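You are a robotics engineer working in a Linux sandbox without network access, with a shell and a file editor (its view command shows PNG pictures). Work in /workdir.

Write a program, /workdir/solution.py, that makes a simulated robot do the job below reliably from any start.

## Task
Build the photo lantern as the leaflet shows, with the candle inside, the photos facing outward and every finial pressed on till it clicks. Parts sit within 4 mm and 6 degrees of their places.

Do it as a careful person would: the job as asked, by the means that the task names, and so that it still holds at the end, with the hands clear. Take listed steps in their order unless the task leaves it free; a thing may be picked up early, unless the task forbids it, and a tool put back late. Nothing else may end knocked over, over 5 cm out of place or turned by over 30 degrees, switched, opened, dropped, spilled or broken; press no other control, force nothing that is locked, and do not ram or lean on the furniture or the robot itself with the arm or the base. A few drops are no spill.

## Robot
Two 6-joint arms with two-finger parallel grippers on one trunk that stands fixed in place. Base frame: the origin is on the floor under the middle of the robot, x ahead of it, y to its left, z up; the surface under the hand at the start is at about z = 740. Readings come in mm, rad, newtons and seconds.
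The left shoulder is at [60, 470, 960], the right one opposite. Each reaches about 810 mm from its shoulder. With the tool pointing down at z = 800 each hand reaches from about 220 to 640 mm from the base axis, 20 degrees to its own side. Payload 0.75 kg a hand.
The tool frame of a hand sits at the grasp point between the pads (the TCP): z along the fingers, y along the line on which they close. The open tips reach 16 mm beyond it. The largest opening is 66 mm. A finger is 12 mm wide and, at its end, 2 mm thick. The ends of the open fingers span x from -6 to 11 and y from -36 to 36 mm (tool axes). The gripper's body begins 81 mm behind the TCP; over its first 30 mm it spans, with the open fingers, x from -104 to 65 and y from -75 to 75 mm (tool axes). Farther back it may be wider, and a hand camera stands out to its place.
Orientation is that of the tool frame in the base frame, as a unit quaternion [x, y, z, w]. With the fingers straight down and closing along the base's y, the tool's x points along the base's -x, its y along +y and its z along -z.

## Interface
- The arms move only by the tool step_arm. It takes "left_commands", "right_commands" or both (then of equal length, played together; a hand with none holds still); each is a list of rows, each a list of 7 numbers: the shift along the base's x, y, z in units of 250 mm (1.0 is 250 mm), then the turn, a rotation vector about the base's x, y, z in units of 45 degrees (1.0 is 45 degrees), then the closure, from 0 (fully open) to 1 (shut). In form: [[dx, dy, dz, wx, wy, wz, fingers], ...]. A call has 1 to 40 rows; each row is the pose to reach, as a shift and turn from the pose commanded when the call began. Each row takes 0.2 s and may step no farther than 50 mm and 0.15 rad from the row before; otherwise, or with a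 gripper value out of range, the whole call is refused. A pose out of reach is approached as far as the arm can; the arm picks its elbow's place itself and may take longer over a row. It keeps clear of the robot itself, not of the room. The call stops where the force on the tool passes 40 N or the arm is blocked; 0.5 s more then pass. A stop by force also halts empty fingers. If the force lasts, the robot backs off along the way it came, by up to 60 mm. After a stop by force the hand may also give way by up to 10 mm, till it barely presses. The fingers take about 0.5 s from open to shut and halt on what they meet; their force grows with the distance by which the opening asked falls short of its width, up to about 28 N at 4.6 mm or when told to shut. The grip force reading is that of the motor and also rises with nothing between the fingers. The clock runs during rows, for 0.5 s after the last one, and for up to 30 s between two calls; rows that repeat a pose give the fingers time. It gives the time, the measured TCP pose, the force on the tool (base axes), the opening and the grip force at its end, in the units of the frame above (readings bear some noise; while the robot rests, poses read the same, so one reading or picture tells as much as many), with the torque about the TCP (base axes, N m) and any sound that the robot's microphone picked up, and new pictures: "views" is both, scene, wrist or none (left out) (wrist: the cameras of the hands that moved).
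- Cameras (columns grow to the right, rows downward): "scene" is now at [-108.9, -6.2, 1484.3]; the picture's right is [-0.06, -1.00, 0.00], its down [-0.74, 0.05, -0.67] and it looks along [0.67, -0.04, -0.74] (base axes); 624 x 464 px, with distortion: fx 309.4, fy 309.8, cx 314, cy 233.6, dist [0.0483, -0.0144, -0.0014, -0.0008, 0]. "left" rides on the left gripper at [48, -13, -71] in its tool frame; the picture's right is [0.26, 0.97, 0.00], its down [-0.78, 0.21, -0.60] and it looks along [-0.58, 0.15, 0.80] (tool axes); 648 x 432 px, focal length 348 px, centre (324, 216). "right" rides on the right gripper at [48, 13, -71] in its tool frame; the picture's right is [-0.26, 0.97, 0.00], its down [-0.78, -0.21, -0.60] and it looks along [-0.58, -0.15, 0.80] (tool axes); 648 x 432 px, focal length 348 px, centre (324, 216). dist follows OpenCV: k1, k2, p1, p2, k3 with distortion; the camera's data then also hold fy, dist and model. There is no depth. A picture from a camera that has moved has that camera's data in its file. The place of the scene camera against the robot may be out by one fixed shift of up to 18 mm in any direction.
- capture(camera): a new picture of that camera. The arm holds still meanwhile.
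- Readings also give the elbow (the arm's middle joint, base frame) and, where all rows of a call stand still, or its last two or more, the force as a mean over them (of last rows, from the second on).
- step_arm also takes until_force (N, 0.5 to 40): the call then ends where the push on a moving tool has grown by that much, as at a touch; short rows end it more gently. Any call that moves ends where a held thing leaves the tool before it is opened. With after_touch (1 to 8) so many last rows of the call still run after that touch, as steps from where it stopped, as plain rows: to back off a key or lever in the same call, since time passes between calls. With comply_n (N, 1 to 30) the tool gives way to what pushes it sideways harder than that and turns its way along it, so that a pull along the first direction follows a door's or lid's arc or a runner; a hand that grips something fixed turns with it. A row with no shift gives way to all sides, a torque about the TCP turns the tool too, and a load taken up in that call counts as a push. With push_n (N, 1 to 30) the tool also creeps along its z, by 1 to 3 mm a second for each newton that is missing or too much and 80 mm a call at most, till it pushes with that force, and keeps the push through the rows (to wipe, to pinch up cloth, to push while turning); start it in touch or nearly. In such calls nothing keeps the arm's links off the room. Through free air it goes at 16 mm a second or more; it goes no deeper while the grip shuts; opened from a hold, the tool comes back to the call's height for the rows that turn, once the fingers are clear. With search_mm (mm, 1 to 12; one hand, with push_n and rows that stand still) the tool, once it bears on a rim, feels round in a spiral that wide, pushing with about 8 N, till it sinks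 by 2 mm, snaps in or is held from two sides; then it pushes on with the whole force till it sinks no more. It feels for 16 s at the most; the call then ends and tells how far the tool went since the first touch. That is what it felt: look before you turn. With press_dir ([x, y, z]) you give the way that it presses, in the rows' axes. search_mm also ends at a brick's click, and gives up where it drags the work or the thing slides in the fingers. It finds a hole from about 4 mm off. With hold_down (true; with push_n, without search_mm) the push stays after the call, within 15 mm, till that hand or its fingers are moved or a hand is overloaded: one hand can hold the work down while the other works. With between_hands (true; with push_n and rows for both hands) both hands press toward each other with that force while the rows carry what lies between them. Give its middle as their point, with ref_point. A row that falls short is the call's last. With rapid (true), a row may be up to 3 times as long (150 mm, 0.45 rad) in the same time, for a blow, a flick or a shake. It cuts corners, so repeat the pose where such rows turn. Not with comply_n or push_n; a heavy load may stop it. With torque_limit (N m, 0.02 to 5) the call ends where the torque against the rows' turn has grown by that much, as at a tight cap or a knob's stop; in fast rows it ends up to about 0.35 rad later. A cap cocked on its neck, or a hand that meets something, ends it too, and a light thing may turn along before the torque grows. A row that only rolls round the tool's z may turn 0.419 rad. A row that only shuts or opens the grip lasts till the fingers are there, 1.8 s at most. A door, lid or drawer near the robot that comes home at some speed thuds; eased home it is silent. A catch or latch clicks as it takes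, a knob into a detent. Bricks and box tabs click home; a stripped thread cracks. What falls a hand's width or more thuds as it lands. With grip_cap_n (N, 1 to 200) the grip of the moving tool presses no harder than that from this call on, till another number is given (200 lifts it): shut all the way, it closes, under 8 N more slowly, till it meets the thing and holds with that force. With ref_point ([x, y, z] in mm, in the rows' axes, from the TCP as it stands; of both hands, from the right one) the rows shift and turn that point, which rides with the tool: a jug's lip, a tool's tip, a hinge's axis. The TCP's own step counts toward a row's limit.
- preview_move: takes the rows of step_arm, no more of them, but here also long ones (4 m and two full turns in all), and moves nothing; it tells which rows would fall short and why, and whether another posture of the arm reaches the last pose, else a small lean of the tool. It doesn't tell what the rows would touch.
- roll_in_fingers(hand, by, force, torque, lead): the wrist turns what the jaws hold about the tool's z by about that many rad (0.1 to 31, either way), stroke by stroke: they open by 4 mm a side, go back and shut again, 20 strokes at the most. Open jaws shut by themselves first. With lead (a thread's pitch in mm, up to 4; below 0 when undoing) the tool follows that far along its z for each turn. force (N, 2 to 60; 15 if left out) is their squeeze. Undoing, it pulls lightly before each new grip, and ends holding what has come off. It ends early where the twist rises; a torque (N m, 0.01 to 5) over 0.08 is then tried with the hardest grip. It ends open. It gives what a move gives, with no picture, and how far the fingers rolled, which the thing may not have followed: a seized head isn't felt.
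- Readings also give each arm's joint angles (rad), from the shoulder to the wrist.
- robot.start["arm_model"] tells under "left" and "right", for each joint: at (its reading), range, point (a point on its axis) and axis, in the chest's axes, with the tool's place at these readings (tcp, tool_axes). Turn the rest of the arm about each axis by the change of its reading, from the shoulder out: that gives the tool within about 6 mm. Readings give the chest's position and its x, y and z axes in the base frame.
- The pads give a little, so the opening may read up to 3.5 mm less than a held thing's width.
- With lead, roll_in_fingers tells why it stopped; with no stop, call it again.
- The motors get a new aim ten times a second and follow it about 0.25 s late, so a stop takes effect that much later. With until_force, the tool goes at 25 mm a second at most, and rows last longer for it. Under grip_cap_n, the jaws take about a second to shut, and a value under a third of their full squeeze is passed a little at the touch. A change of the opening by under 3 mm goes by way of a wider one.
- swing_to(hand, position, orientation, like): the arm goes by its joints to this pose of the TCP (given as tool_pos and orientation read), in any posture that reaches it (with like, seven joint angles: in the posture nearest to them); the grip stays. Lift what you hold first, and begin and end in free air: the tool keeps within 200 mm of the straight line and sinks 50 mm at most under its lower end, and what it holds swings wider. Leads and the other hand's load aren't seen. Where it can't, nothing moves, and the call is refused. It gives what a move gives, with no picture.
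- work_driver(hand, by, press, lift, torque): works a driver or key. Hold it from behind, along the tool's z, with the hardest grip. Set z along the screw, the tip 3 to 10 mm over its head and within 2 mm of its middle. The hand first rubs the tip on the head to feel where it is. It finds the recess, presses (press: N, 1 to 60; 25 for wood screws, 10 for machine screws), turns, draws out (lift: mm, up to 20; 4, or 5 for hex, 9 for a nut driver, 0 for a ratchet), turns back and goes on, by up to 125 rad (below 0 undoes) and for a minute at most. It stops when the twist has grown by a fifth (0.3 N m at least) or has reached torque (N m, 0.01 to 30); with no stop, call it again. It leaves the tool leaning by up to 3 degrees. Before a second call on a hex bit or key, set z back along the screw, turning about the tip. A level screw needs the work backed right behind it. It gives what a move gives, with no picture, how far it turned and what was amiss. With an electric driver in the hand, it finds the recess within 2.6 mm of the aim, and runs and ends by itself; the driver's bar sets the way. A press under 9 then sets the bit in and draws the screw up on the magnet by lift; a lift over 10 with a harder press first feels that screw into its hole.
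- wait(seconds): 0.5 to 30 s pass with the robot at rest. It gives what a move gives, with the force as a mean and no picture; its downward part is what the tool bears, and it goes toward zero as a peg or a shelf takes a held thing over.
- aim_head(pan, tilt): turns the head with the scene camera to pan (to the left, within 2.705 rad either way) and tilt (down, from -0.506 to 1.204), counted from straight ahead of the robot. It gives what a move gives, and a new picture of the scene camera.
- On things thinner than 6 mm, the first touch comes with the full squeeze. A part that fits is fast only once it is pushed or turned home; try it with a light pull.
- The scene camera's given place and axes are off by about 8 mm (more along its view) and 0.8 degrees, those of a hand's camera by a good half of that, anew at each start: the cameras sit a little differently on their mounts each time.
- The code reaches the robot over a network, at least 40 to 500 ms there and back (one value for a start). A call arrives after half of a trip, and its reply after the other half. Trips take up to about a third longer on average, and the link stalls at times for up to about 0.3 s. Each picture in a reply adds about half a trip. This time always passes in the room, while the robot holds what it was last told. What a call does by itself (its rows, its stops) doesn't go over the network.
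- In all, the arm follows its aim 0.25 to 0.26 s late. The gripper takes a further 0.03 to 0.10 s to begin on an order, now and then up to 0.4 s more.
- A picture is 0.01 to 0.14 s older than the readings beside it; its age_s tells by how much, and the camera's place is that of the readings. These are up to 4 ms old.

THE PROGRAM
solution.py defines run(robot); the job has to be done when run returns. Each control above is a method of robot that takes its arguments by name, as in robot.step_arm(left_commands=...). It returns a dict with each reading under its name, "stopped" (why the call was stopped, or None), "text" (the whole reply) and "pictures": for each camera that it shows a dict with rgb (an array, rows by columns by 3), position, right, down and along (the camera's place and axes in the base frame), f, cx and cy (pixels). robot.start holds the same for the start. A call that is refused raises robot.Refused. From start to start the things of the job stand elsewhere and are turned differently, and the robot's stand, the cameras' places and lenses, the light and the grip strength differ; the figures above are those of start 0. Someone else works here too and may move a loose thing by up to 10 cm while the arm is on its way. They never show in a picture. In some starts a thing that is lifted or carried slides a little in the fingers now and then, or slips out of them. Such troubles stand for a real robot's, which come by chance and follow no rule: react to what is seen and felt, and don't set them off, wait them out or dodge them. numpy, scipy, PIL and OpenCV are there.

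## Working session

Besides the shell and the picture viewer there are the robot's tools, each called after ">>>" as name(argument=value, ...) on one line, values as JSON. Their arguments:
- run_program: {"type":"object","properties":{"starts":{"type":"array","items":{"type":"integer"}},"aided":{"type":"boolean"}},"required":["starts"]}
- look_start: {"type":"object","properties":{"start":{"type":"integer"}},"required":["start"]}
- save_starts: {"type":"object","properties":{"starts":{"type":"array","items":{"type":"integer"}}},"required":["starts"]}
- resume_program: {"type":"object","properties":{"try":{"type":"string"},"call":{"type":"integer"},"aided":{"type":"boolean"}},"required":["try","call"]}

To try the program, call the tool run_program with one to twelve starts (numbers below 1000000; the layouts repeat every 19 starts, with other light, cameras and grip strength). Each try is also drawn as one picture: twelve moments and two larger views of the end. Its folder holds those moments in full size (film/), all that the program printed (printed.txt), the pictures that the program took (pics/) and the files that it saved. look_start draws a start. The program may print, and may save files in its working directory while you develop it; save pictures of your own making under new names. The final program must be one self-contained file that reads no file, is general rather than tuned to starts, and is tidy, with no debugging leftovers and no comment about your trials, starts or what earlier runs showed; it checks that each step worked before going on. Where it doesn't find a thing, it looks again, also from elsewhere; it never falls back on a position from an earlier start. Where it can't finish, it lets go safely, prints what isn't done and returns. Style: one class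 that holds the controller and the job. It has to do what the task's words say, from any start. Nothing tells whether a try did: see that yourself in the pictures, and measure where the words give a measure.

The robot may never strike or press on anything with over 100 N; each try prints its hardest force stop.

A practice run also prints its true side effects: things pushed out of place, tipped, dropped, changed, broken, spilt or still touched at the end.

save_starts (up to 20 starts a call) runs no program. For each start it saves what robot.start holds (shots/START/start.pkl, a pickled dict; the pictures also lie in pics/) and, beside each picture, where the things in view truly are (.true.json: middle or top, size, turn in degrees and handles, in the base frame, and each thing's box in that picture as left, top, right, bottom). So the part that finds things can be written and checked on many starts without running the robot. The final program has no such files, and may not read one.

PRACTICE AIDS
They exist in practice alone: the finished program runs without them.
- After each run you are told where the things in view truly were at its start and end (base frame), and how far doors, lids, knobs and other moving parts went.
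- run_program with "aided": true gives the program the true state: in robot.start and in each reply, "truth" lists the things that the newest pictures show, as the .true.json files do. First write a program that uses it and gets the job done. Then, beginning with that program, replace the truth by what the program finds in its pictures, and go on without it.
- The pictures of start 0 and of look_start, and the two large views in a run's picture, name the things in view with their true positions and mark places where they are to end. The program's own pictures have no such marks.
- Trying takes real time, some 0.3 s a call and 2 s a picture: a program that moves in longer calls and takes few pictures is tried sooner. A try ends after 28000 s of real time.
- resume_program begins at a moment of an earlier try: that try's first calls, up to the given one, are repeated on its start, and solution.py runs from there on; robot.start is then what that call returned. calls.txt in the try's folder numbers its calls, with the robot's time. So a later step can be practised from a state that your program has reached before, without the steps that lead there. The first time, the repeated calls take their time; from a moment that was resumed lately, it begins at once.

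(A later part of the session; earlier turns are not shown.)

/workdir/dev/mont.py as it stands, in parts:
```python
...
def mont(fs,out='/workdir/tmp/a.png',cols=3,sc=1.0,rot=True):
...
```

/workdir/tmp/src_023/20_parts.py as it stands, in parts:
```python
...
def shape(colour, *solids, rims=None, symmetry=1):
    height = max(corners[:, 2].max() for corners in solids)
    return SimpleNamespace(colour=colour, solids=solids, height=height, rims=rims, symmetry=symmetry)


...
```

View /workdir/runs/024_start124/film.png

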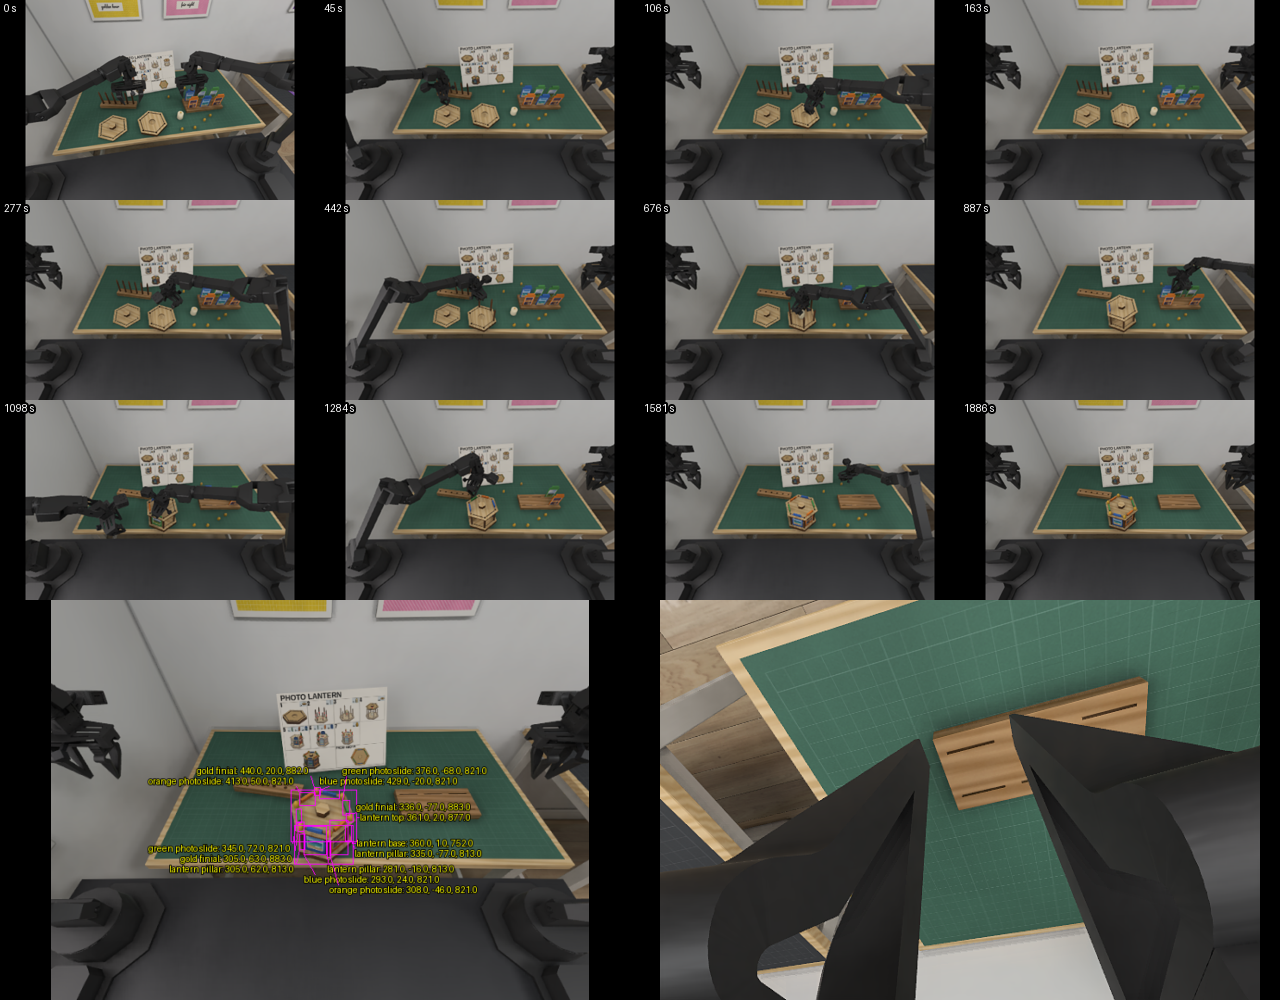

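>>> run_program(starts=[125,126,127,128,129,130,131,132,133,134,135,136], aided=false)

```text
start 125: the program ran to its end; ended at 1872 s after 864 calls; force stops 0; side effects: none; picture: runs/025_start125/film.png
truly, at the start (base frame, mm): lantern base middle [433.0, -59.0, 752.0], turned -95.0 degrees; lantern pillar middle [582.0, 355.0, 813.0], turned -88.0 degrees; lantern pillar middle [583.0, 311.0, 813.0], turned -88.0 degrees; lantern pillar middle [585.0, 267.0, 813.0], turned -88.0 degrees; lantern pillar middle [587.0, 223.0, 813.0], turned -88.0 degrees; lantern pillar middle [588.0, 179.0, 813.0], turned -88.0 degrees; lantern pillar middle [590.0, 135.0, 813.0], turned -88.0 degrees; battery candle middle [295.0, -107.0, 774.0], turned -77.0 degrees; lantern top middle [413.0, 342.0, 753.0], turned -88.0 degrees; blue photo slide middle [436.0, -356.0, 809.0], turned -87.0 degrees; orange photo slide middle [435.0, -266.0, 809.0], turned -87.0 degrees; green photo slide middle [516.0, -442.0, 809.0], turned -87.0 degrees; blue photo slide middle [510.0, -262.0, 809.0], turned -87.0 degrees; orange photo slide middle [441.0, -446.0, 809.0], turned -87.0 degrees; green photo slide middle [515.0, -352.0, 809.0], turned -87.0 degrees; gold finial middle [321.0, -524.0, 752.0], turned -29.0 degrees
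truly, at the end (base frame, mm): lantern base middle [368.0, 13.0, 752.0], turned -97.0 degrees; lantern pillar middle [358.0, -68.0, 813.0], turned -109.0 degrees; lantern pillar middle [293.0, -18.0, 812.0], turned -100.0 degrees; lantern pillar middle [302.0, 63.0, 812.0], turned -115.0 degrees; lantern top middle [367.0, 14.0, 877.0], turned -97.0 degrees; blue photo slide middle [297.0, 22.0, 821.0], turned -97.0 degrees; orange photo slide middle [325.0, -43.0, 821.0], turned -38.0 degrees; green photo slide middle [340.0, 79.0, 821.0], turned -157.0 degrees; blue photo slide middle [438.0, 4.0, 821.0], turned 83.0 degrees; orange photo slide middle [411.0, 70.0, 821.0], turned 143.0 degrees; green photo slide middle [396.0, -52.0, 821.0], turned 24.0 degrees; gold finial middle [292.0, -18.0, 882.0], turned 98.0 degrees; gold finial middle [433.0, -36.0, 883.0], turned 68.0 degrees; gold finial middle [378.0, 94.0, 883.0], turned -155.0 degrees; gold finial middle [358.0, -67.0, 883.0], turned 61.0 degrees; gold finial middle [443.0, 45.0, 883.0], turned -162.0 degrees
Trouble: the slide 3 is not where it was
The lantern is built.

start 126: the program ran to its end; ended at 1792 s after 840 calls; force stops 0; side effects: none; picture: runs/025_start126/film.png
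truly, at the start (base frame, mm): lantern base middle [482.0, 13.0, 752.0], turned -90.0 degrees; lantern pillar middle [586.0, 371.0, 813.0], turned -84.0 degrees; lantern pillar middle [591.0, 328.0, 813.0], turned -84.0 degrees; lantern pillar middle [595.0, 284.0, 813.0], turned -84.0 degrees; lantern pillar middle [600.0, 240.0, 813.0], turned -84.0 degrees; lantern pillar middle [605.0, 197.0, 813.0], turned -84.0 degrees; lantern pillar middle [610.0, 153.0, 813.0], turned -84.0 degrees; battery candle middle [641.0, -30.0, 774.0], turned -25.0 degrees; lantern top middle [369.0, 397.0, 753.0], turned -145.0 degrees; blue photo slide middle [400.0, -279.0, 809.0], turned -92.0 degrees; orange photo slide middle [407.0, -189.0, 809.0], turned -92.0 degrees; green photo slide middle [472.0, -371.0, 809.0], turned -92.0 degrees; blue photo slide middle [482.0, -192.0, 809.0], turned -92.0 degrees; orange photo slide middle [397.0, -369.0, 809.0], turned -92.0 degrees; green photo slide middle [479.0, -282.0, 809.0], turned -92.0 degrees; gold finial middle [432.0, 151.0, 752.0], turned 159.0 degrees
truly, at the end (base frame, mm): lantern base middle [366.0, 6.0, 752.0], turned -89.0 degrees; lantern pillar middle [437.0, -34.0, 813.0], turned -107.0 degrees; lantern pillar middle [296.0, -37.0, 813.0], turned -92.0 degrees; lantern pillar middle [364.0, 87.0, 813.0], turned -100.0 degrees; lantern pillar middle [294.0, 45.0, 813.0], turned -130.0 degrees; lantern top middle [366.0, 6.0, 877.0], turned 151.0 degrees; blue photo slide middle [295.0, 4.0, 821.0], turned -89.0 degrees; orange photo slide middle [331.0, -56.0, 821.0], turned -29.0 degrees; green photo slide middle [329.0, 66.0, 821.0], turned -149.0 degrees; blue photo slide middle [437.0, 8.0, 821.0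], turned 91.0 degrees; orange photo slide middle [400.0, 68.0, 821.0], turned 152.0 degrees; green photo slide middle [403.0, -55.0, 821.0], turned 31.0 degrees; gold finial middle [436.0, 49.0, 883.0], turned -141.0 degrees; gold finial middle [296.0, -36.0, 883.0], turned -113.0 degrees; gold finial middle [293.0, 45.0, 883.0], turned -97.0 degrees; gold finial middle [364.0, 87.0, 883.0], turned 124.0 degrees
The lantern is built.

start 127: the program ran to its end; ended at 2043 s after 876 calls; force stops 0; side effects: none; picture: runs/025_start127/film.png
truly, at the start (base frame, mm): lantern base middle [446.0, 71.0, 752.0], turned -2.0 degrees; lantern pillar middle [643.0, 397.0, 813.0], turned -98.0 degrees; lantern pillar middle [637.0, 354.0, 813.0], turned -98.0 degrees; lantern pillar middle [631.0, 310.0, 813.0], turned -98.0 degrees; lantern pillar middle [625.0, 266.0, 813.0], turned -98.0 degrees; lantern pillar middle [619.0, 223.0, 813.0], turned -98.0 degrees; lantern pillar middle [613.0, 179.0, 813.0], turned -98.0 degrees; battery candle middle [615.0, -1.0, 774.0], turned 54.0 degrees; lantern top middle [366.0, 470.0, 753.0], turned -19.0 degrees; blue photo slide middle [438.0, -195.0, 809.0], turned -90.0 degrees; orange photo slide middle [442.0, -105.0, 809.0], turned -90.0 degrees; green photo slide middle [513.0, -285.0, 809.0], turned -90.0 degrees; blue photo slide middle [517.0, -105.0, 809.0], turned -90.0 degrees; orange photo slide middle [438.0, -285.0, 809.0], turned -90.0 degrees; green photo slide middle [517.0, -195.0, 809.0], turned -90.0 degrees; gold finial middle [403.0, -396.0, 752.0], turned 1.0 degrees
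truly, at the end (base frame, mm): lantern base middle [363.0, 51.0, 752.0], turned 9.0 degrees; lantern pillar middle [415.0, -13.0, 812.0], turned -106.0 degrees; lantern pillar middle [334.0, -26.0, 813.0], turned -99.0 degrees; lantern pillar middle [282.0, 38.0, 813.0], turned -114.0 degrees; lantern pillar middle [311.0, 114.0, 813.0], turned -107.0 degrees; lantern top middle [363.0, 51.0, 877.0], turned -51.0 degrees; blue photo slide middle [296.0, 76.0, 821.0], turned -111.0 degrees; orange photo slide middle [308.0, 6.0, 821.0], turned -51.0 degrees; green photo slide middle [351.0, 121.0, 821.0], turned -171.0 degrees; blue photo slide middle [430.0, 25.0, 821.0], turned 69.0 degrees; orange photo slide middle [418.0, 96.0, 821.0], turned 128.0 degrees; green photo slide middle [375.0, -20.0, 821.0], turned 9.0 degrees; gold finial middle [334.0, -25.0, 883.0], turned -171.0 degrees; gold finial middle [392.0, 127.0, 883.0], turned 83.0 degrees; gold finial middle [311.0, 114.0, 883.0], turned -34.0 degrees; gold finial middle [283.0, 39.0, 883.0], turned 96.0 degrees
Trouble: the finial 6 is not where it was
The lantern is built.

start 128: the program ran to its end; ended at 1757 s after 828 calls; force stops 0; side effects: none; picture: runs/025_start128/film.png
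truly, at the start (base frame, mm): lantern base middle [497.0, 148.0, 752.0], turned 153.0 degrees; lantern pillar middle [589.0, 527.0, 813.0], turned -92.0 degrees; lantern pillar middle [588.0, 483.0, 813.0], turned -92.0 degrees; lantern pillar middle [586.0, 439.0, 813.0], turned -92.0 degrees; lantern pillar middle [585.0, 395.0, 813.0], turned -92.0 degrees; lantern pillar middle [583.0, 351.0, 813.0], turned -92.0 degrees; lantern pillar middle [582.0, 307.0, 813.0], turned -92.0 degrees; battery candle middle [299.0, 100.0, 774.0], turned 150.0 degrees; lantern top middle [360.0, 431.0, 753.0], turned -14.0 degrees; blue photo slide middle [388.0, -145.0, 809.0], turned -90.0 degrees; orange photo slide middle [392.0, -55.0, 809.0], turned -90.0 degrees; green photo slide middle [463.0, -235.0, 809.0], turned -90.0 degrees; blue photo slide middle [467.0, -55.0, 809.0], turned -90.0 degrees; orange photo slide middle [388.0, -235.0, 809.0], turned -90.0 degrees; green photo slide middle [467.0, -145.0, 809.0], turned -90.0 degrees; gold finial middle [504.0, -307.0, 752.0], turned -9.0 degrees
truly, at the end (base frame, mm): lantern base middle [347.0, 117.0, 752.0], turned 156.0 degrees; lantern pillar middle [280.0, 69.0, 812.0], turned -157.0 degrees; lantern pillar middle [355.0, 35.0, 812.0], turned 152.0 degrees; lantern pillar middle [273.0, 150.0, 813.0], turned -124.0 degrees; lantern top middle [348.0, 117.0, 877.0], turned -25.0 degrees; blue photo slide middle [277.0, 110.0, 821.0], turned -85.0 degrees; orange photo slide middle [318.0, 51.0, 821.0], turned -25.0 degrees; green photo slide middle [306.0, 175.0, 821.0], turned -145.0 degrees; blue photo slide middle [418.0, 123.0, 821.0], turned 95.0 degrees; orange photo slide middle [377.0,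 181.0, 821.0], turned 156.0 degrees; green photo slide middle [389.0, 59.0, 821.0], turned 36.0 degrees; gold finial middle [280.0, 70.0, 882.0], turned -69.0 degrees; gold finial middle [339.0, 198.0, 883.0], turned 3.0 degrees; gold finial middle [356.0, 35.0, 882.0], turned 38.0 degrees; gold finial middle [415.0, 164.0, 882.0], turned -15.0 degrees; gold finial middle [273.0, 150.0, 883.0], turned 69.0 degrees
The lantern is built.

start 129: the program ran to its end; ended at 1861 s after 891 calls; force stops 0; side effects: none; picture: runs/025_start129/film.png
truly, at the start (base frame, mm): lantern base middle [417.0, 92.0, 752.0], turned -173.0 degrees; lantern pillar middle [632.0, 476.0, 813.0], turned -112.0 degrees; lantern pillar middle [616.0, 435.0, 813.0], turned -112.0 degrees; lantern pillar middle [599.0, 394.0, 813.0], turned -112.0 degrees; lantern pillar middle [583.0, 353.0, 813.0], turned -112.0 degrees; lantern pillar middle [567.0, 313.0, 813.0], turned -112.0 degrees; lantern pillar middle [550.0, 272.0, 813.0], turned -112.0 degrees; battery candle middle [334.0, 252.0, 774.0], turned 54.0 degrees; lantern top middle [380.0, 414.0, 753.0], turned -82.0 degrees; blue photo slide middle [440.0, -246.0, 809.0], turned -87.0 degrees; orange photo slide middle [440.0, -156.0, 809.0], turned -87.0 degrees; green photo slide middle [520.0, -333.0, 809.0], turned -87.0 degrees; blue photo slide middle [515.0, -153.0, 809.0], turned -87.0 degrees; orange photo slide middle [445.0, -336.0, 809.0], turned -87.0 degrees; green photo slide middle [519.0, -242.0, 809.0], turned -87.0 degrees; gold finial middle [590.0, 45.0, 752.0], turned 99.0 degrees
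truly, at the end (base frame, mm): lantern base middle [365.0, 15.0, 752.0], turned -173.0 degrees; lantern pillar middle [315.0, 80.0, 812.0], turned -155.0 degrees; lantern pillar middle [397.0, 90.0, 812.0], turned 145.0 degrees; lantern pillar middle [284.0, 5.0, 813.0], turned 154.0 degrees; lantern pillar middle [333.0, -61.0, 813.0], turned 148.0 degrees; lantern top middle [365.0, 14.0, 877.0], turned -113.0 degrees; blue photo slide middle [300.0, 42.0, 821.0], turned -113.0 degrees; orange photo slide middle [308.0, -28.0, 821.0], turned -52.0 degrees; green photo slide middle [356.0, 85.0, 821.0], turned -173.0 degrees; blue photo slide middle [431.0, -13.0, 821.0], turned 67.0 degrees; orange photo slide middle [421.0, 58.0, 821.0], turned 127.0 degrees; green photo slide middle [374.0, -56.0, 821.0], turned 7.0 degrees; gold finial middle [446.0, 26.0, 883.0], turned 94.0 degrees; gold finial middle [414.0, -51.0, 883.0], turned -149.0 degrees; gold finial middle [333.0, -61.0, 883.0], turned -123.0 degrees; gold finial middle [315.0, 80.0, 882.0], turned 124.0 degrees
The lantern is built.

start 130: the program ran to its end; ended at 1862 s after 793 calls; force stops 0; side effects: none; picture: runs/025_start130/film.png
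truly, at the start (base frame, mm): lantern base middle [425.0, 100.0, 752.0], turned -91.0 degrees; lantern pillar middle [594.0, 443.0, 813.0], turned -96.0 degrees; lantern pillar middle [589.0, 400.0, 813.0], turned -96.0 degrees; lantern pillar middle [585.0, 356.0, 813.0], turned -96.0 degrees; lantern pillar middle [580.0, 312.0, 813.0], turned -96.0 degrees; lantern pillar middle [576.0, 268.0, 813.0], turned -96.0 degrees; lantern pillar middle [571.0, 225.0, 813.0], turned -96.0 degrees; battery candle middle [624.0, 79.0, 774.0], turned -88.0 degrees; lantern top middle [394.0, 430.0, 753.0], turned 158.0 degrees; blue photo slide middle [360.0, -197.0, 809.0], turned -89.0 degrees; orange photo slide middle [362.0, -107.0, 809.0], turned -89.0 degrees; green photo slide middle [436.0, -286.0, 809.0], turned -89.0 degrees; blue photo slide middle [437.0, -106.0, 809.0], turned -89.0 degrees; orange photo slide middle [361.0, -287.0, 809.0], turned -89.0 degrees; green photo slide middle [439.0, -196.0, 809.0], turned -89.0 degrees; gold finial middle [636.0, -93.0, 752.0], turned -103.0 degrees
truly, at the end (base frame, mm): lantern base middle [363.0, 67.0, 752.0], turned -88.0 degrees; lantern pillar middle [366.0, -15.0, 813.0], turned -144.0 degrees; lantern pillar middle [433.0, 110.0, 812.0], turned -69.0 degrees; lantern pillar middle [294.0, 23.0, 812.0], turned -91.0 degrees; lantern pillar middle [290.0, 105.0, 812.0], turned -106.0 degrees; lantern top middle [363.0, 67.0, 877.0], turned 152.0 degrees; blue photo slide middle [292.0, 64.0, 821.0], turned -88.0 degrees; orange photo slide middle [331.0, 3.0, 821.0], turned -28.0 degrees; green photo slide middle [325.0, 127.0, 821.0], turned -148.0 degrees; blue photo slide middle [435.0, 70.0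, 821.0], turned 92.0 degrees; orange photo slide middle [396.0, 130.0, 821.0], turned 152.0 degrees; green photo slide middle [401.0, 7.0, 821.0], turned 32.0 degrees; gold finial middle [290.0, 105.0, 882.0], turned -71.0 degrees; gold finial middle [436.0, 29.0, 882.0], turned 81.0 degrees; gold finial middle [360.0, 148.0, 882.0], turned -132.0 degrees; gold finial middle [433.0, 110.0, 882.0], turned -103.0 degrees
The lantern is built.

start 131: the program ran to its end; ended at 2126 s after 914 calls; force stops 0; side effects: none; picture: runs/025_start131/film.png
truly, at the start (base frame, mm): lantern base middle [469.0, 68.0, 752.0], turned 175.0 degrees; lantern pillar middle [514.0, 526.0, 813.0], turned -92.0 degrees; lantern pillar middle [512.0, 482.0, 813.0], turned -92.0 degrees; lantern pillar middle [511.0, 438.0, 813.0], turned -92.0 degrees; lantern pillar middle [510.0, 394.0, 813.0], turned -92.0 degrees; lantern pillar middle [509.0, 350.0, 813.0], turned -92.0 degrees; lantern pillar middle [507.0, 306.0, 813.0], turned -92.0 degrees; battery candle middle [315.0, 49.0, 774.0], turned 158.0 degrees; lantern top middle [348.0, 346.0, 753.0], turned 76.0 degrees; blue photo slide middle [376.0, -236.0, 809.0], turned -85.0 degrees; orange photo slide middle [373.0, -146.0, 809.0], turned -85.0 degrees; green photo slide middle [459.0, -319.0, 809.0], turned -85.0 degrees; blue photo slide middle [448.0, -139.0, 809.0], turned -85.0 degrees; orange photo slide middle [384.0, -325.0, 809.0], turned -85.0 degrees; green photo slide middle [455.0, -229.0, 809.0], turned -85.0 degrees; gold finial middle [311.0, -219.0, 752.0], turned 135.0 degrees
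truly, at the end (base frame, mm): lantern base middle [344.0, 32.0, 752.0], turned 176.0 degrees; lantern pillar middle [299.0, -36.0, 813.0], turned -156.0 degrees; lantern pillar middle [262.0, 38.0, 813.0], turned -79.0 degrees; lantern pillar middle [307.0, 106.0, 812.0], turned -143.0 degrees; lantern top middle [344.0, 33.0, 877.0], turned 56.0 degrees; blue photo slide middle [280.0, 1.0, 821.0], turned -63.0 degrees; orange photo slide middle [339.0, -38.0, 821.0], turned -4.0 degrees; green photo slide middle [285.0, 72.0, 821.0], turned -124.0 degrees; blue photo slide middle [408.0, 64.0, 821.0], turned 116.0 degrees; orange photo slide middle [349.0, 104.0, 821.0], turned 176.0 degrees; green photo slide middle [403.0, -6.0, 821.0], turned 56.0 degrees; gold finial middle [380.0, -40.0, 883.0], turned -42.0 degrees; gold finial middle [307.0, 107.0, 883.0], turned -154.0 degrees; gold finial middle [390.0, 101.0, 883.0], turned -54.0 degrees; gold finial middle [426.0, 28.0, 883.0], turned 28.0 degrees; gold finial middle [298.0, -36.0, 883.0], turned 106.0 degrees
The lantern is built.

start 132: the program ran to its end; ended at 1933 s after 889 calls; force stops 0; side effects: none; picture: runs/025_start132/film.png
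truly, at the start (base frame, mm): lantern base middle [472.0, 83.0, 752.0], turned -165.0 degrees; lantern pillar middle [567.0, 455.0, 813.0], turned -86.0 degrees; lantern pillar middle [570.0, 411.0, 813.0], turned -86.0 degrees; lantern pillar middle [573.0, 367.0, 813.0], turned -86.0 degrees; lantern pillar middle [576.0, 323.0, 813.0], turned -86.0 degrees; lantern pillar middle [579.0, 279.0, 813.0], turned -86.0 degrees; lantern pillar middle [582.0, 235.0, 813.0], turned -86.0 degrees; battery candle middle [356.0, 276.0, 774.0], turned -109.0 degrees; lantern top middle [363.0, 459.0, 753.0], turned -42.0 degrees; blue photo slide middle [374.0, -195.0, 809.0], turned -106.0 degrees; orange photo slide middle [403.0, -109.0, 809.0], turned -106.0 degrees; green photo slide middle [422.0, -302.0, 809.0], turned -106.0 degrees; blue photo slide middle [475.0, -130.0, 809.0], turned -106.0 degrees; orange photo slide middle [350.0, -281.0, 809.0], turned -106.0 degrees; green photo slide middle [450.0, -216.0, 809.0], turned -106.0 degrees; gold finial middle [445.0, 245.0, 752.0], turned 43.0 degrees
truly, at the end (base frame, mm): lantern base middle [343.0, 53.0, 752.0], turned -161.0 degrees; lantern pillar middle [328.0, -28.0, 812.0], turned -112.0 degrees; lantern pillar middle [266.0, 26.0, 812.0], turned -80.0 degrees; lantern pillar middle [281.0, 107.0, 812.0], turned -122.0 degrees; lantern top middle [342.0, 53.0, 877.0], turned -101.0 degrees; blue photo slide middle [273.0, 67.0, 821.0], turned -101.0 degrees; orange photo slide middle [296.0, -2.0, 821.0], turned -40.0 degrees; green photo slide middle [319.0, 120.0, 821.0], turned -161.0 degrees; blue photo slide middle [413.0, 40.0, 821.0], turned 79.0 degrees; orange photo slide middle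 [389.0, 107.0, 821.0], turned 139.0 degrees; green photo slide middle [366.0, -14.0, 821.0], turned 19.0 degrees; gold finial middle [419.0, 80.0, 883.0], turned 16.0 degrees; gold finial middle [328.0, -28.0, 882.0], turned 52.0 degrees; gold finial middle [281.0, 107.0, 882.0], turned 31.0 degrees; gold finial middle [405.0, -1.0, 883.0], turned 165.0 degrees; gold finial middle [265.0, 25.0, 882.0], turned 110.0 degrees
The lantern is built.

start 133: the program ran to its end; ended at 1946 s after 858 calls; force stops 0; side effects: none; picture: runs/025_start133/film.png
truly, at the start (base frame, mm): lantern base middle [532.0, -58.0, 752.0], turned 34.0 degrees; lantern pillar middle [536.0, 367.0, 813.0], turned -91.0 degrees; lantern pillar middle [535.0, 323.0, 813.0], turned -91.0 degrees; lantern pillar middle [534.0, 279.0, 813.0], turned -91.0 degrees; lantern pillar middle [534.0, 235.0, 813.0], turned -91.0 degrees; lantern pillar middle [533.0, 191.0, 813.0], turned -91.0 degrees; lantern pillar middle [532.0, 147.0, 813.0], turned -91.0 degrees; battery candle middle [322.0, -192.0, 774.0], turned 43.0 degrees; lantern top middle [376.0, 290.0, 753.0], turned -101.0 degrees; blue photo slide middle [502.0, -345.0, 809.0], turned -99.0 degrees; orange photo slide middle [520.0, -257.0, 809.0], turned -99.0 degrees; green photo slide middle [563.0, -446.0, 809.0], turned -99.0 degrees; blue photo slide middle [594.0, -268.0, 809.0], turned -99.0 degrees; orange photo slide middle [488.0, -434.0, 809.0], turned -99.0 degrees; green photo slide middle [580.0, -357.0, 809.0], turned -99.0 degrees; gold finial middle [312.0, -327.0, 752.0], turned -51.0 degrees
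truly, at the end (base frame, mm): lantern base middle [365.0, 7.0, 752.0], turned 21.0 degrees; lantern pillar middle [352.0, -74.0, 813.0], turned -110.0 degrees; lantern pillar middle [441.0, 37.0, 812.0], turned -102.0 degrees; lantern pillar middle [288.0, -22.0, 813.0], turned -104.0 degrees; lantern pillar middle [302.0, 59.0, 813.0], turned -120.0 degrees; lantern top middle [365.0, 7.0, 877.0], turned -99.0 degrees; blue photo slide middle [294.0, 19.0, 821.0], turned -99.0 degrees; orange photo slide middle [319.0, -47.0, 821.0], turned -39.0 degrees; green photo slide middle [339.0, 74.0, 821.0], turned -160.0 degrees; blue photo slide middle [435.0, -4.0, 821.0], turned 81.0 degrees; orange photo slide middle [409.0, 63.0, 821.0], turned 140.0 degrees; green photo slide middle [390.0, -60.0, 821.0], turned 21.0 degrees; gold finial middle [302.0, 59.0, 883.0], turned 178.0 degrees; gold finial middle [377.0, 89.0, 882.0], turned -80.0 degrees; gold finial middle [428.0, -45.0, 882.0], turned 124.0 degrees; gold finial middle [352.0, -74.0, 883.0], turned 176.0 degrees
The lantern is built.

start 134: the program ran to its end; ended at 1899 s after 860 calls; force stops 0; side effects: none; picture: runs/025_start134/film.png
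truly, at the start (base frame, mm): lantern base middle [536.0, 90.0, 752.0], turned -16.0 degrees; lantern pillar middle [543.0, 487.0, 813.0], turned -69.0 degrees; lantern pillar middle [559.0, 446.0, 813.0], turned -69.0 degrees; lantern pillar middle [575.0, 405.0, 813.0], turned -69.0 degrees; lantern pillar middle [591.0, 364.0, 813.0], turned -69.0 degrees; lantern pillar middle [607.0, 323.0, 813.0], turned -69.0 degrees; lantern pillar middle [623.0, 282.0, 813.0], turned -69.0 degrees; battery candle middle [465.0, 274.0, 774.0], turned 50.0 degrees; lantern top middle [397.0, 496.0, 753.0], turned -84.0 degrees; blue photo slide middle [481.0, -208.0, 809.0], turned -93.0 degrees; orange photo slide middle [490.0, -118.0, 809.0], turned -93.0 degrees; green photo slide middle [551.0, -302.0, 809.0], turned -93.0 degrees; blue photo slide middle [565.0, -123.0, 809.0], turned -93.0 degrees; orange photo slide middle [476.0, -298.0, 809.0], turned -93.0 degrees; green photo slide middle [560.0, -212.0, 809.0], turned -93.0 degrees; gold finial middle [301.0, -199.0, 752.0], turned -55.0 degrees
truly, at the end (base frame, mm): lantern base middle [377.0, 14.0, 752.0], turned -13.0 degrees; lantern pillar middle [322.0, -47.0, 812.0], turned -97.0 degrees; lantern pillar middle [297.0, 31.0, 812.0], turned -90.0 degrees; lantern pillar middle [352.0, 91.0, 813.0], turned -82.0 degrees; lantern top middle [377.0, 14.0, 877.0], turned -132.0 degrees; blue photo slide middle [309.0, -8.0, 821.0], turned -72.0 degrees; orange photo slide middle [362.0, -56.0, 821.0], turned -12.0 degrees; green photo slide middle [324.0, 62.0, 821.0], turned -132.0 degrees; blue photo slide middle [444.0, 36.0, 821.0], turned 108.0 degrees; orange photo slide middle [392.0, 83.0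, 822.0], turned 168.0 degrees; green photo slide middle [429.0, -34.0, 821.0], turned 48.0 degrees; gold finial middle [322.0, -48.0, 882.0], turned -112.0 degrees; gold finial middle [432.0, 75.0, 883.0], turned -52.0 degrees; gold finial middle [352.0, 91.0, 883.0], turned -108.0 degrees; gold finial middle [401.0, -64.0, 883.0], turned -96.0 degrees; gold finial middle [296.0, 31.0, 882.0], turned 163.0 degrees
The lantern is built.

start 135: the program ran to its end; ended at 1816 s after 797 calls; force stops 0; side effects: none; picture: runs/025_start135/film.png
truly, at the start (base frame, mm): lantern base middle [518.0, 11.0, 752.0], turned 0.0 degrees; lantern pillar middle [514.0, 426.0, 813.0], turned -97.0 degrees; lantern pillar middle [509.0, 382.0, 813.0], turned -97.0 degrees; lantern pillar middle [503.0, 339.0, 813.0], turned -97.0 degrees; lantern pillar middle [497.0, 295.0, 813.0], turned -97.0 degrees; lantern pillar middle [492.0, 251.0, 813.0], turned -97.0 degrees; lantern pillar middle [486.0, 208.0, 813.0], turned -97.0 degrees; battery candle middle [592.0, 309.0, 774.0], turned -75.0 degrees; lantern top middle [329.0, 273.0, 753.0], turned 0.0 degrees; blue photo slide middle [391.0, -237.0, 809.0], turned -88.0 degrees; orange photo slide middle [391.0, -147.0, 809.0], turned -88.0 degrees; green photo slide middle [469.0, -324.0, 809.0], turned -88.0 degrees; blue photo slide middle [466.0, -144.0, 809.0], turned -88.0 degrees; orange photo slide middle [394.0, -327.0, 809.0], turned -88.0 degrees; green photo slide middle [470.0, -234.0, 809.0], turned -88.0 degrees; gold finial middle [355.0, -68.0, 752.0], turned 177.0 degrees
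truly, at the end (base frame, mm): lantern base middle [347.0, 30.0, 752.0], turned 7.0 degrees; lantern pillar middle [397.0, -35.0, 812.0], turned -109.0 degrees; lantern pillar middle [316.0, -45.0, 813.0], turned -102.0 degrees; lantern pillar middle [266.0, 21.0, 813.0], turned -94.0 degrees; lantern pillar middle [298.0, 95.0, 812.0], turned -109.0 degrees; lantern top middle [347.0, 30.0, 877.0], turned 7.0 degrees; blue photo slide middle [282.0, 58.0, 821.0], turned -113.0 degrees; orange photo slide middle [290.0, -12.0, 821.0], turned -53.0 degrees; green photo slide middle [338.0, 101.0, 821.0], turned -173.0 degrees; blue photo slide middle [413.0, 3.0, 821.0], turned 67.0 degrees; orange photo slide middle [404.0, 73.0, 821.0], turned 127.0 degrees; green photo slide middle [356.0, -41.0, 821.0], turned 7.0 degrees; gold finial middle [379.0, 105.0, 882.0], turned -161.0 degrees; gold finial middle [298.0, 95.0, 882.0], turned 175.0 degrees; gold finial middle [429.0, 41.0, 882.0], turned -79.0 degrees; gold finial middle [397.0, -36.0, 882.0], turned 11.0 degrees
The lantern is built.

start 136: the program ran to its end; ended at 1951 s after 881 calls; force stops 0; side effects: none; picture: runs/025_start136/film.png
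truly, at the start (base frame, mm): lantern base middle [442.0, -51.0, 752.0], turned -2.0 degrees; lantern pillar middle [567.0, 303.0, 813.0], turned -90.0 degrees; lantern pillar middle [567.0, 259.0, 813.0], turned -90.0 degrees; lantern pillar middle [567.0, 215.0, 813.0], turned -90.0 degrees; lantern pillar middle [567.0, 171.0, 813.0], turned -90.0 degrees; lantern pillar middle [567.0, 127.0, 813.0], turned -90.0 degrees; lantern pillar middle [567.0, 83.0, 813.0], turned -90.0 degrees; battery candle middle [368.0, 95.0, 774.0], turned -29.0 degrees; lantern top middle [362.0, 345.0, 753.0], turned 147.0 degrees; blue photo slide middle [391.0, -299.0, 809.0], turned -99.0 degrees; orange photo slide middle [409.0, -211.0, 809.0], turned -99.0 degrees; green photo slide middle [451.0, -400.0, 809.0], turned -99.0 degrees; blue photo slide middle [483.0, -223.0, 809.0], turned -99.0 degrees; orange photo slide middle [377.0, -388.0, 809.0], turned -99.0 degrees; green photo slide middle [469.0, -312.0, 809.0], turned -99.0 degrees; gold finial middle [512.0, 153.0, 752.0], turned 98.0 degrees
truly, at the end (base frame, mm): lantern base middle [364.0, 8.0, 752.0], turned 0.0 degrees; lantern pillar middle [404.0, -64.0, 812.0], turned -95.0 degrees; lantern pillar middle [323.0, -63.0, 813.0], turned -109.0 degrees; lantern pillar middle [282.0, 9.0, 813.0], turned -100.0 degrees; lantern pillar middle [323.0, 79.0, 813.0], turned -93.0 degrees; lantern top middle [364.0, 8.0, 877.0], turned 120.0 degrees; blue photo slide middle [302.0, -27.0, 821.0], turned -60.0 degrees; orange photo slide middle [363.0, -63.0, 821.0], turned 0.0 degrees; green photo slide middle [303.0, 44.0, 821.0], turned -121.0 degrees; blue photo slide middle [425.0, 43.0, 821.0],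 turned 119.0 degrees; orange photo slide middle [364.0, 79.0, 821.0], turned -180.0 degrees; green photo slide middle [426.0, -27.0, 821.0], turned 60.0 degrees; gold finial middle [405.0, 78.0, 883.0], turned 69.0 degrees; gold finial middle [404.0, -64.0, 882.0], turned 73.0 degrees; gold finial middle [323.0, -63.0, 883.0], turned 162.0 degrees; gold finial middle [282.0, 9.0, 883.0], turned -119.0 degrees
The lantern is built.
```

```bash
cd /workdir && cmp solution.py tmp/solution_023.py && cmp solution.py runs/025_start136/solution.py && echo "same file as tried"; ls runs/025_start125 runs/025_start125/film; ls runs/025_start125/pics | tail -6; head -3 runs/025_start125/calls.txt | cut -c1-250; tail -3 runs/025_start125/calls.txt | cut -c1-250; grep -c -i "snap\|click" runs/02[45]_*/calls.txt; cat dev/mont.py
```

```text
same file as tried
runs/025_start125:
calls.txt
film
film.png
pics
printed.txt
solution.py

runs/025_start125/film:
00_0s.png
01_44s.png
02_98s.png
03_175s.png
04_290s.png
05_462s.png
06_711s.png
07_884s.png
08_1092s.png
09_1323s.png
10_1574s.png
11_1872s.png
915_right.json
915_right.png
917_right.json
917_right.png
925_right.json
925_right.png
1 4.6 s step_arm
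2 8.0 s step_arm
3 9.2 s aim_head
862 1865.0 s capture
863 1865.9 s step_arm
864 1872.1 s step_arm
runs/024_start124/calls.txt:0
runs/025_start125/calls.txt:0
runs/025_start126/calls.txt:0
runs/025_start127/calls.txt:0
runs/025_start128/calls.txt:0
runs/025_start129/calls.txt:0
runs/025_start130/calls.txt:0
runs/025_start131/calls.txt:0
runs/025_start132/calls.txt:0
runs/025_start133/calls.txt:0
runs/025_start134/calls.txt:0
runs/025_start135/calls.txt:0
runs/025_start136/calls.txt:0
import sys,pickle,cv2,numpy as np
def mont(fs,out='/workdir/tmp/a.png',cols=3,sc=1.0,rot=True):
    ims=[]
    for f in fs:
        im=pickle.load(open(f,'rb'))['rgb'][:,:,::-1] if f.endswith('pkl') else cv2.imread(f)
        if rot and im.shape[0]==432 and not f.endswith("jpg"): im=cv2.rotate(im,cv2.ROTATE_180)
        im=cv2.resize(im,(int(648*sc),int(432*sc)),interpolation=cv2.INTER_AREA if sc<1 else cv2.INTER_CUBIC)
        cv2.putText(im,f.split('/')[-1][:-4],(5,18),0,.6,(0,255,255),2); ims.append(im)
    while len(ims)%cols: ims.append(np.zeros_like(ims[0]))
    cv2.imwrite(out,np.vstack([np.hstack(ims[i:i+cols]) for i in range(0,len(ims),cols)]))
if __name__=='__main__': mont(sys.argv[3:],cols=int(sys.argv[1]),sc=float(sys.argv[2]))
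```

```bash
cd /workdir && cat > tmp/endm.py <<'EOF'
import glob,cv2,numpy as np,sys,json
ds=sorted(sum((glob.glob(f'/workdir/runs/{r}_start*') for r in sys.argv[1:]),[]))
def sheet(ims,cols,out):
    while len(ims)%cols: ims.append(np.zeros_like(ims[0]))
    cv2.imwrite(out,np.vstack([np.hstack(ims[i:i+cols]) for i in range(0,len(ims),cols)]))
A=[];B=[]
for d in ds:
    im=cv2.imread(sorted(glob.glob(d+'/film/*.png'))[-1]); h,w=im.shape[:2]
    c=cv2.resize(im[int(.42*h):int(.70*h),int(.34*w):int(.58*w)],(320,280),interpolation=cv2.INTER_CUBIC)
    c=np.clip(255*(c/255.)**0.75,0,255).astype(np.uint8)
    cv2.putText(c,d[-3:],(4,18),0,.6,(0,255,255),2); A.append(c)
sheet(A,5,'/workdir/tmp/end_scene.png')
EOF
python3 tmp/endm.py 024 025; ls runs/025_start125/pics | grep png | tr '\n' ' ' | cut -c1-2500; cat runs/025_start125/pics/925_right.json | head -c 500
```

```text
000_left.png 000_right.png 000_scene.png 004_scene.png 005_scene.png 009_left.png 014_left.png 020_left.png 025_left.png 029_left.png 032_left.png 036_left.png 038_left.png 041_left.png 047_right.png 051_right.png 057_right.png 061_right.png 065_right.png 068_right.png 073_left.png 078_right.png 082_right.png 100_left.png 103_left.png 105_left.png 120_right.png 130_right.png 136_left.png 141_left.png 143_left.png 147_left.png 151_right.png 155_right.png 157_right.png 159_right.png 164_left.png 172_left.png 174_left.png 182_left.png 186_left.png 189_left.png 197_left.png 199_left.png 204_left.png 206_left.png 212_left.png 216_left.png 219_left.png 226_left.png 228_left.png 232_left.png 236_left.png 239_left.png 246_left.png 248_left.png 256_left.png 260_left.png 263_left.png 273_left.png 275_left.png 280_left.png 284_left.png 287_left.png 297_left.png 299_left.png 305_left.png 310_left.png 314_right.png 323_right.png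 325_right.png 336_right.png 341_left.png 344_left.png 350_left.png 360_left.png 364_left.png 372_left.png 376_right.png 387_right.png 389_right.png 390_left.png 409_left.png 414_left.png 418_right.png 428_left.png 448_left.png 456_left.png 460_left.png 470_left.png 475_right.png 484_right.png 486_right.png 487_left.png 500_left.png 506_left.png 510_left.png 520_left.png 525_right.png 534_right.png 536_right.png 537_left.png 547_left.png 554_left.png 558_left.png 568_left.png 574_right.png 583_right.png 585_right.png 586_left.png 592_left.png 599_left.png 604_right.png 613_left.png 630_left.png 635_left.png 644_left.png 649_right.png 652_scene.png 655_right.png 658_right.png 667_right.png 669_right.png 670_left.png 678_left.png 684_left.png 689_right.png 698_left.png 713_left.png 717_left.png 727_left.png 732_right.png 741_right.png 743_right.png 744_left.png 750_left.png 756_left.png 761_left.png 770_left.png 772_scene.png 775_left.png 779_left.png 781_left.png 787_left.png 789_left.png 798_left.png 802_right.png 805_right.png 807_right.png 812_right.png 814_right.png 823_right.png 826_right.png 829_right.png 831_right.png 836_right.png 838_right.png 846_right.png 849_right.png 853_right.png 855_right.png 862_right.png 864_right.png 873_right.png 876_right.png 880_right.png 882_right.png 888_right.png 890_right.png 899_right.png 903_right.png 906_right.png 908_right.png 915_right.png 917_right.png 925_right.png 
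{"position": [301.5, -68.0, 997.1], "right": [-0.9901, -0.1217, 0.0696], "down": [-0.0564, 0.8, 0.5974], "along": [-0.1283, 0.5876, -0.7989], "f": 348.0, "cx": 324.0, "cy": 216.0, "age_s": 0.045}
```

View /workdir/tmp/end_scene.png

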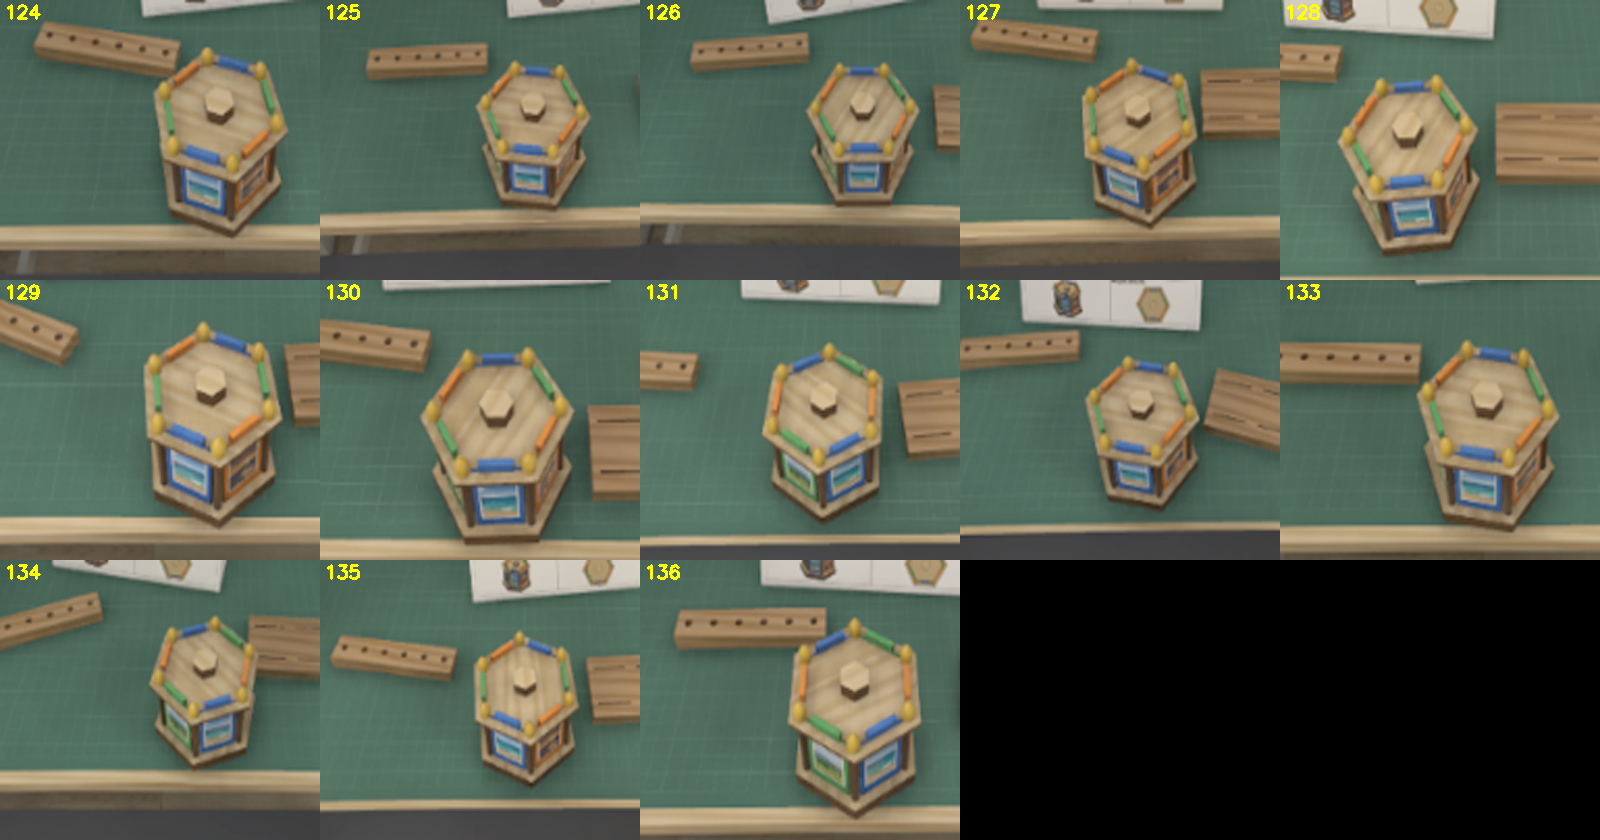

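```bash
cd /workdir && cat > tmp/endc.py <<'EOF'
import glob,cv2,numpy as np,sys,os
ds=sorted(sum((glob.glob(f'/workdir/runs/{r}_start*') for r in sys.argv[1:]),[]))
A=[]
for d in ds:
    fs=[f for f in glob.glob(d+'/pics/*_left.png') if os.path.exists('%s/pics/%03d_right.png'%(d,int(os.path.basename(f).split('_')[0])-1))]
    f=max(fs,key=lambda f:int(os.path.basename(f).split('_')[0]))
    im=cv2.rotate(cv2.imread(f),cv2.ROTATE_180)[110:432,164:484]
    im=np.clip(255*(im/255.)**0.7,0,255).astype(np.uint8)
    cv2.putText(im,d[-3:]+' '+os.path.basename(f)[:-9],(4,18),0,.6,(0,255,255),2); A.append(im)
while len(A)%5: A.append(np.zeros_like(A[0]))
cv2.imwrite('/workdir/tmp/end_candle.png',np.vstack([np.hstack(A[i:i+5]) for i in range(0,len(A),5)]))
EOF
python3 tmp/endc.py 024 025; grep -H Trouble runs/02[45]_*/printed.txt
```

```text
runs/025_start125/printed.txt:Trouble: the slide 3 is not where it was
runs/025_start127/printed.txt:Trouble: the finial 6 is not where it was
```

View /workdir/tmp/end_candle.png

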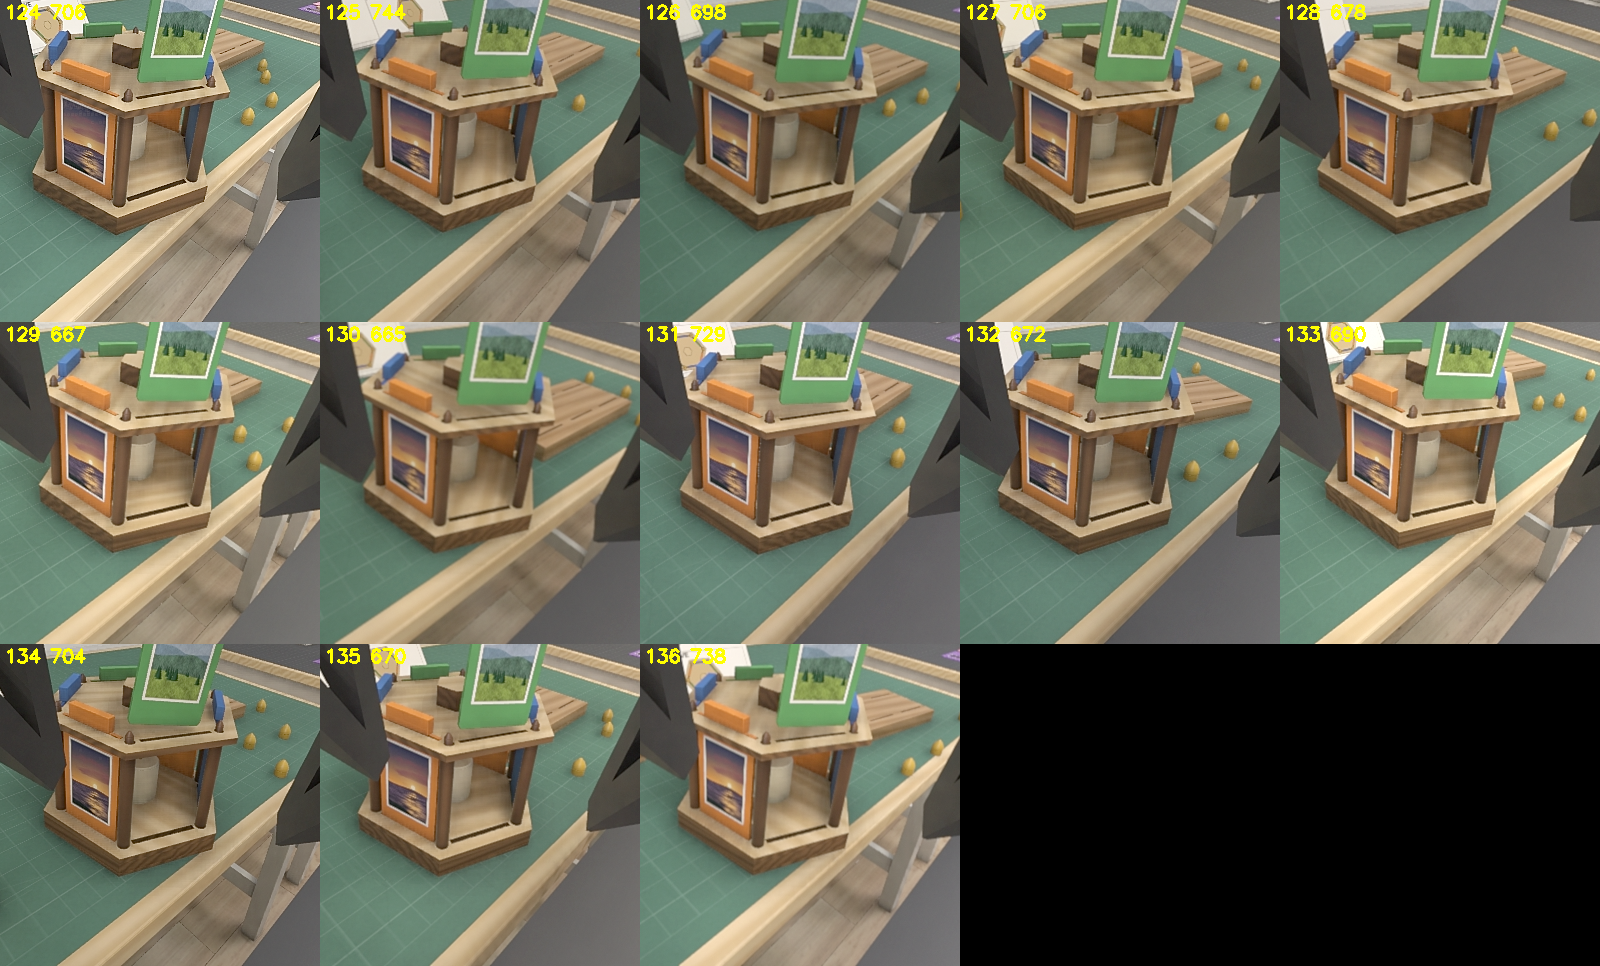

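```bash
cd /workdir && for s in 125 127; do ls runs/025_start$s/pics | grep "scene.png" | tr '\n' ' '; echo; done; python3 - <<'EOF'
import glob,os,sys
sys.path.insert(0,'/workdir/dev')
from mont import mont
def around(d,k):
    fs=sorted(glob.glob(d+'/pics/*.png'),key=lambda f:int(os.path.basename(f).split('_')[0]))
    sc=[i for i,f in enumerate(fs) if 'scene' in f]
    i=sc[k]; return [fs[i-1],fs[i+1],fs[i+2]]
mont(around('runs/025_start125',3)+around('runs/025_start127',-1),cols=3,sc=0.8)
EOF
```

```text
000_scene.png 004_scene.png 005_scene.png 652_scene.png 772_scene.png 
000_scene.png 004_scene.png 005_scene.png 767_scene.png 833_scene.png 
```

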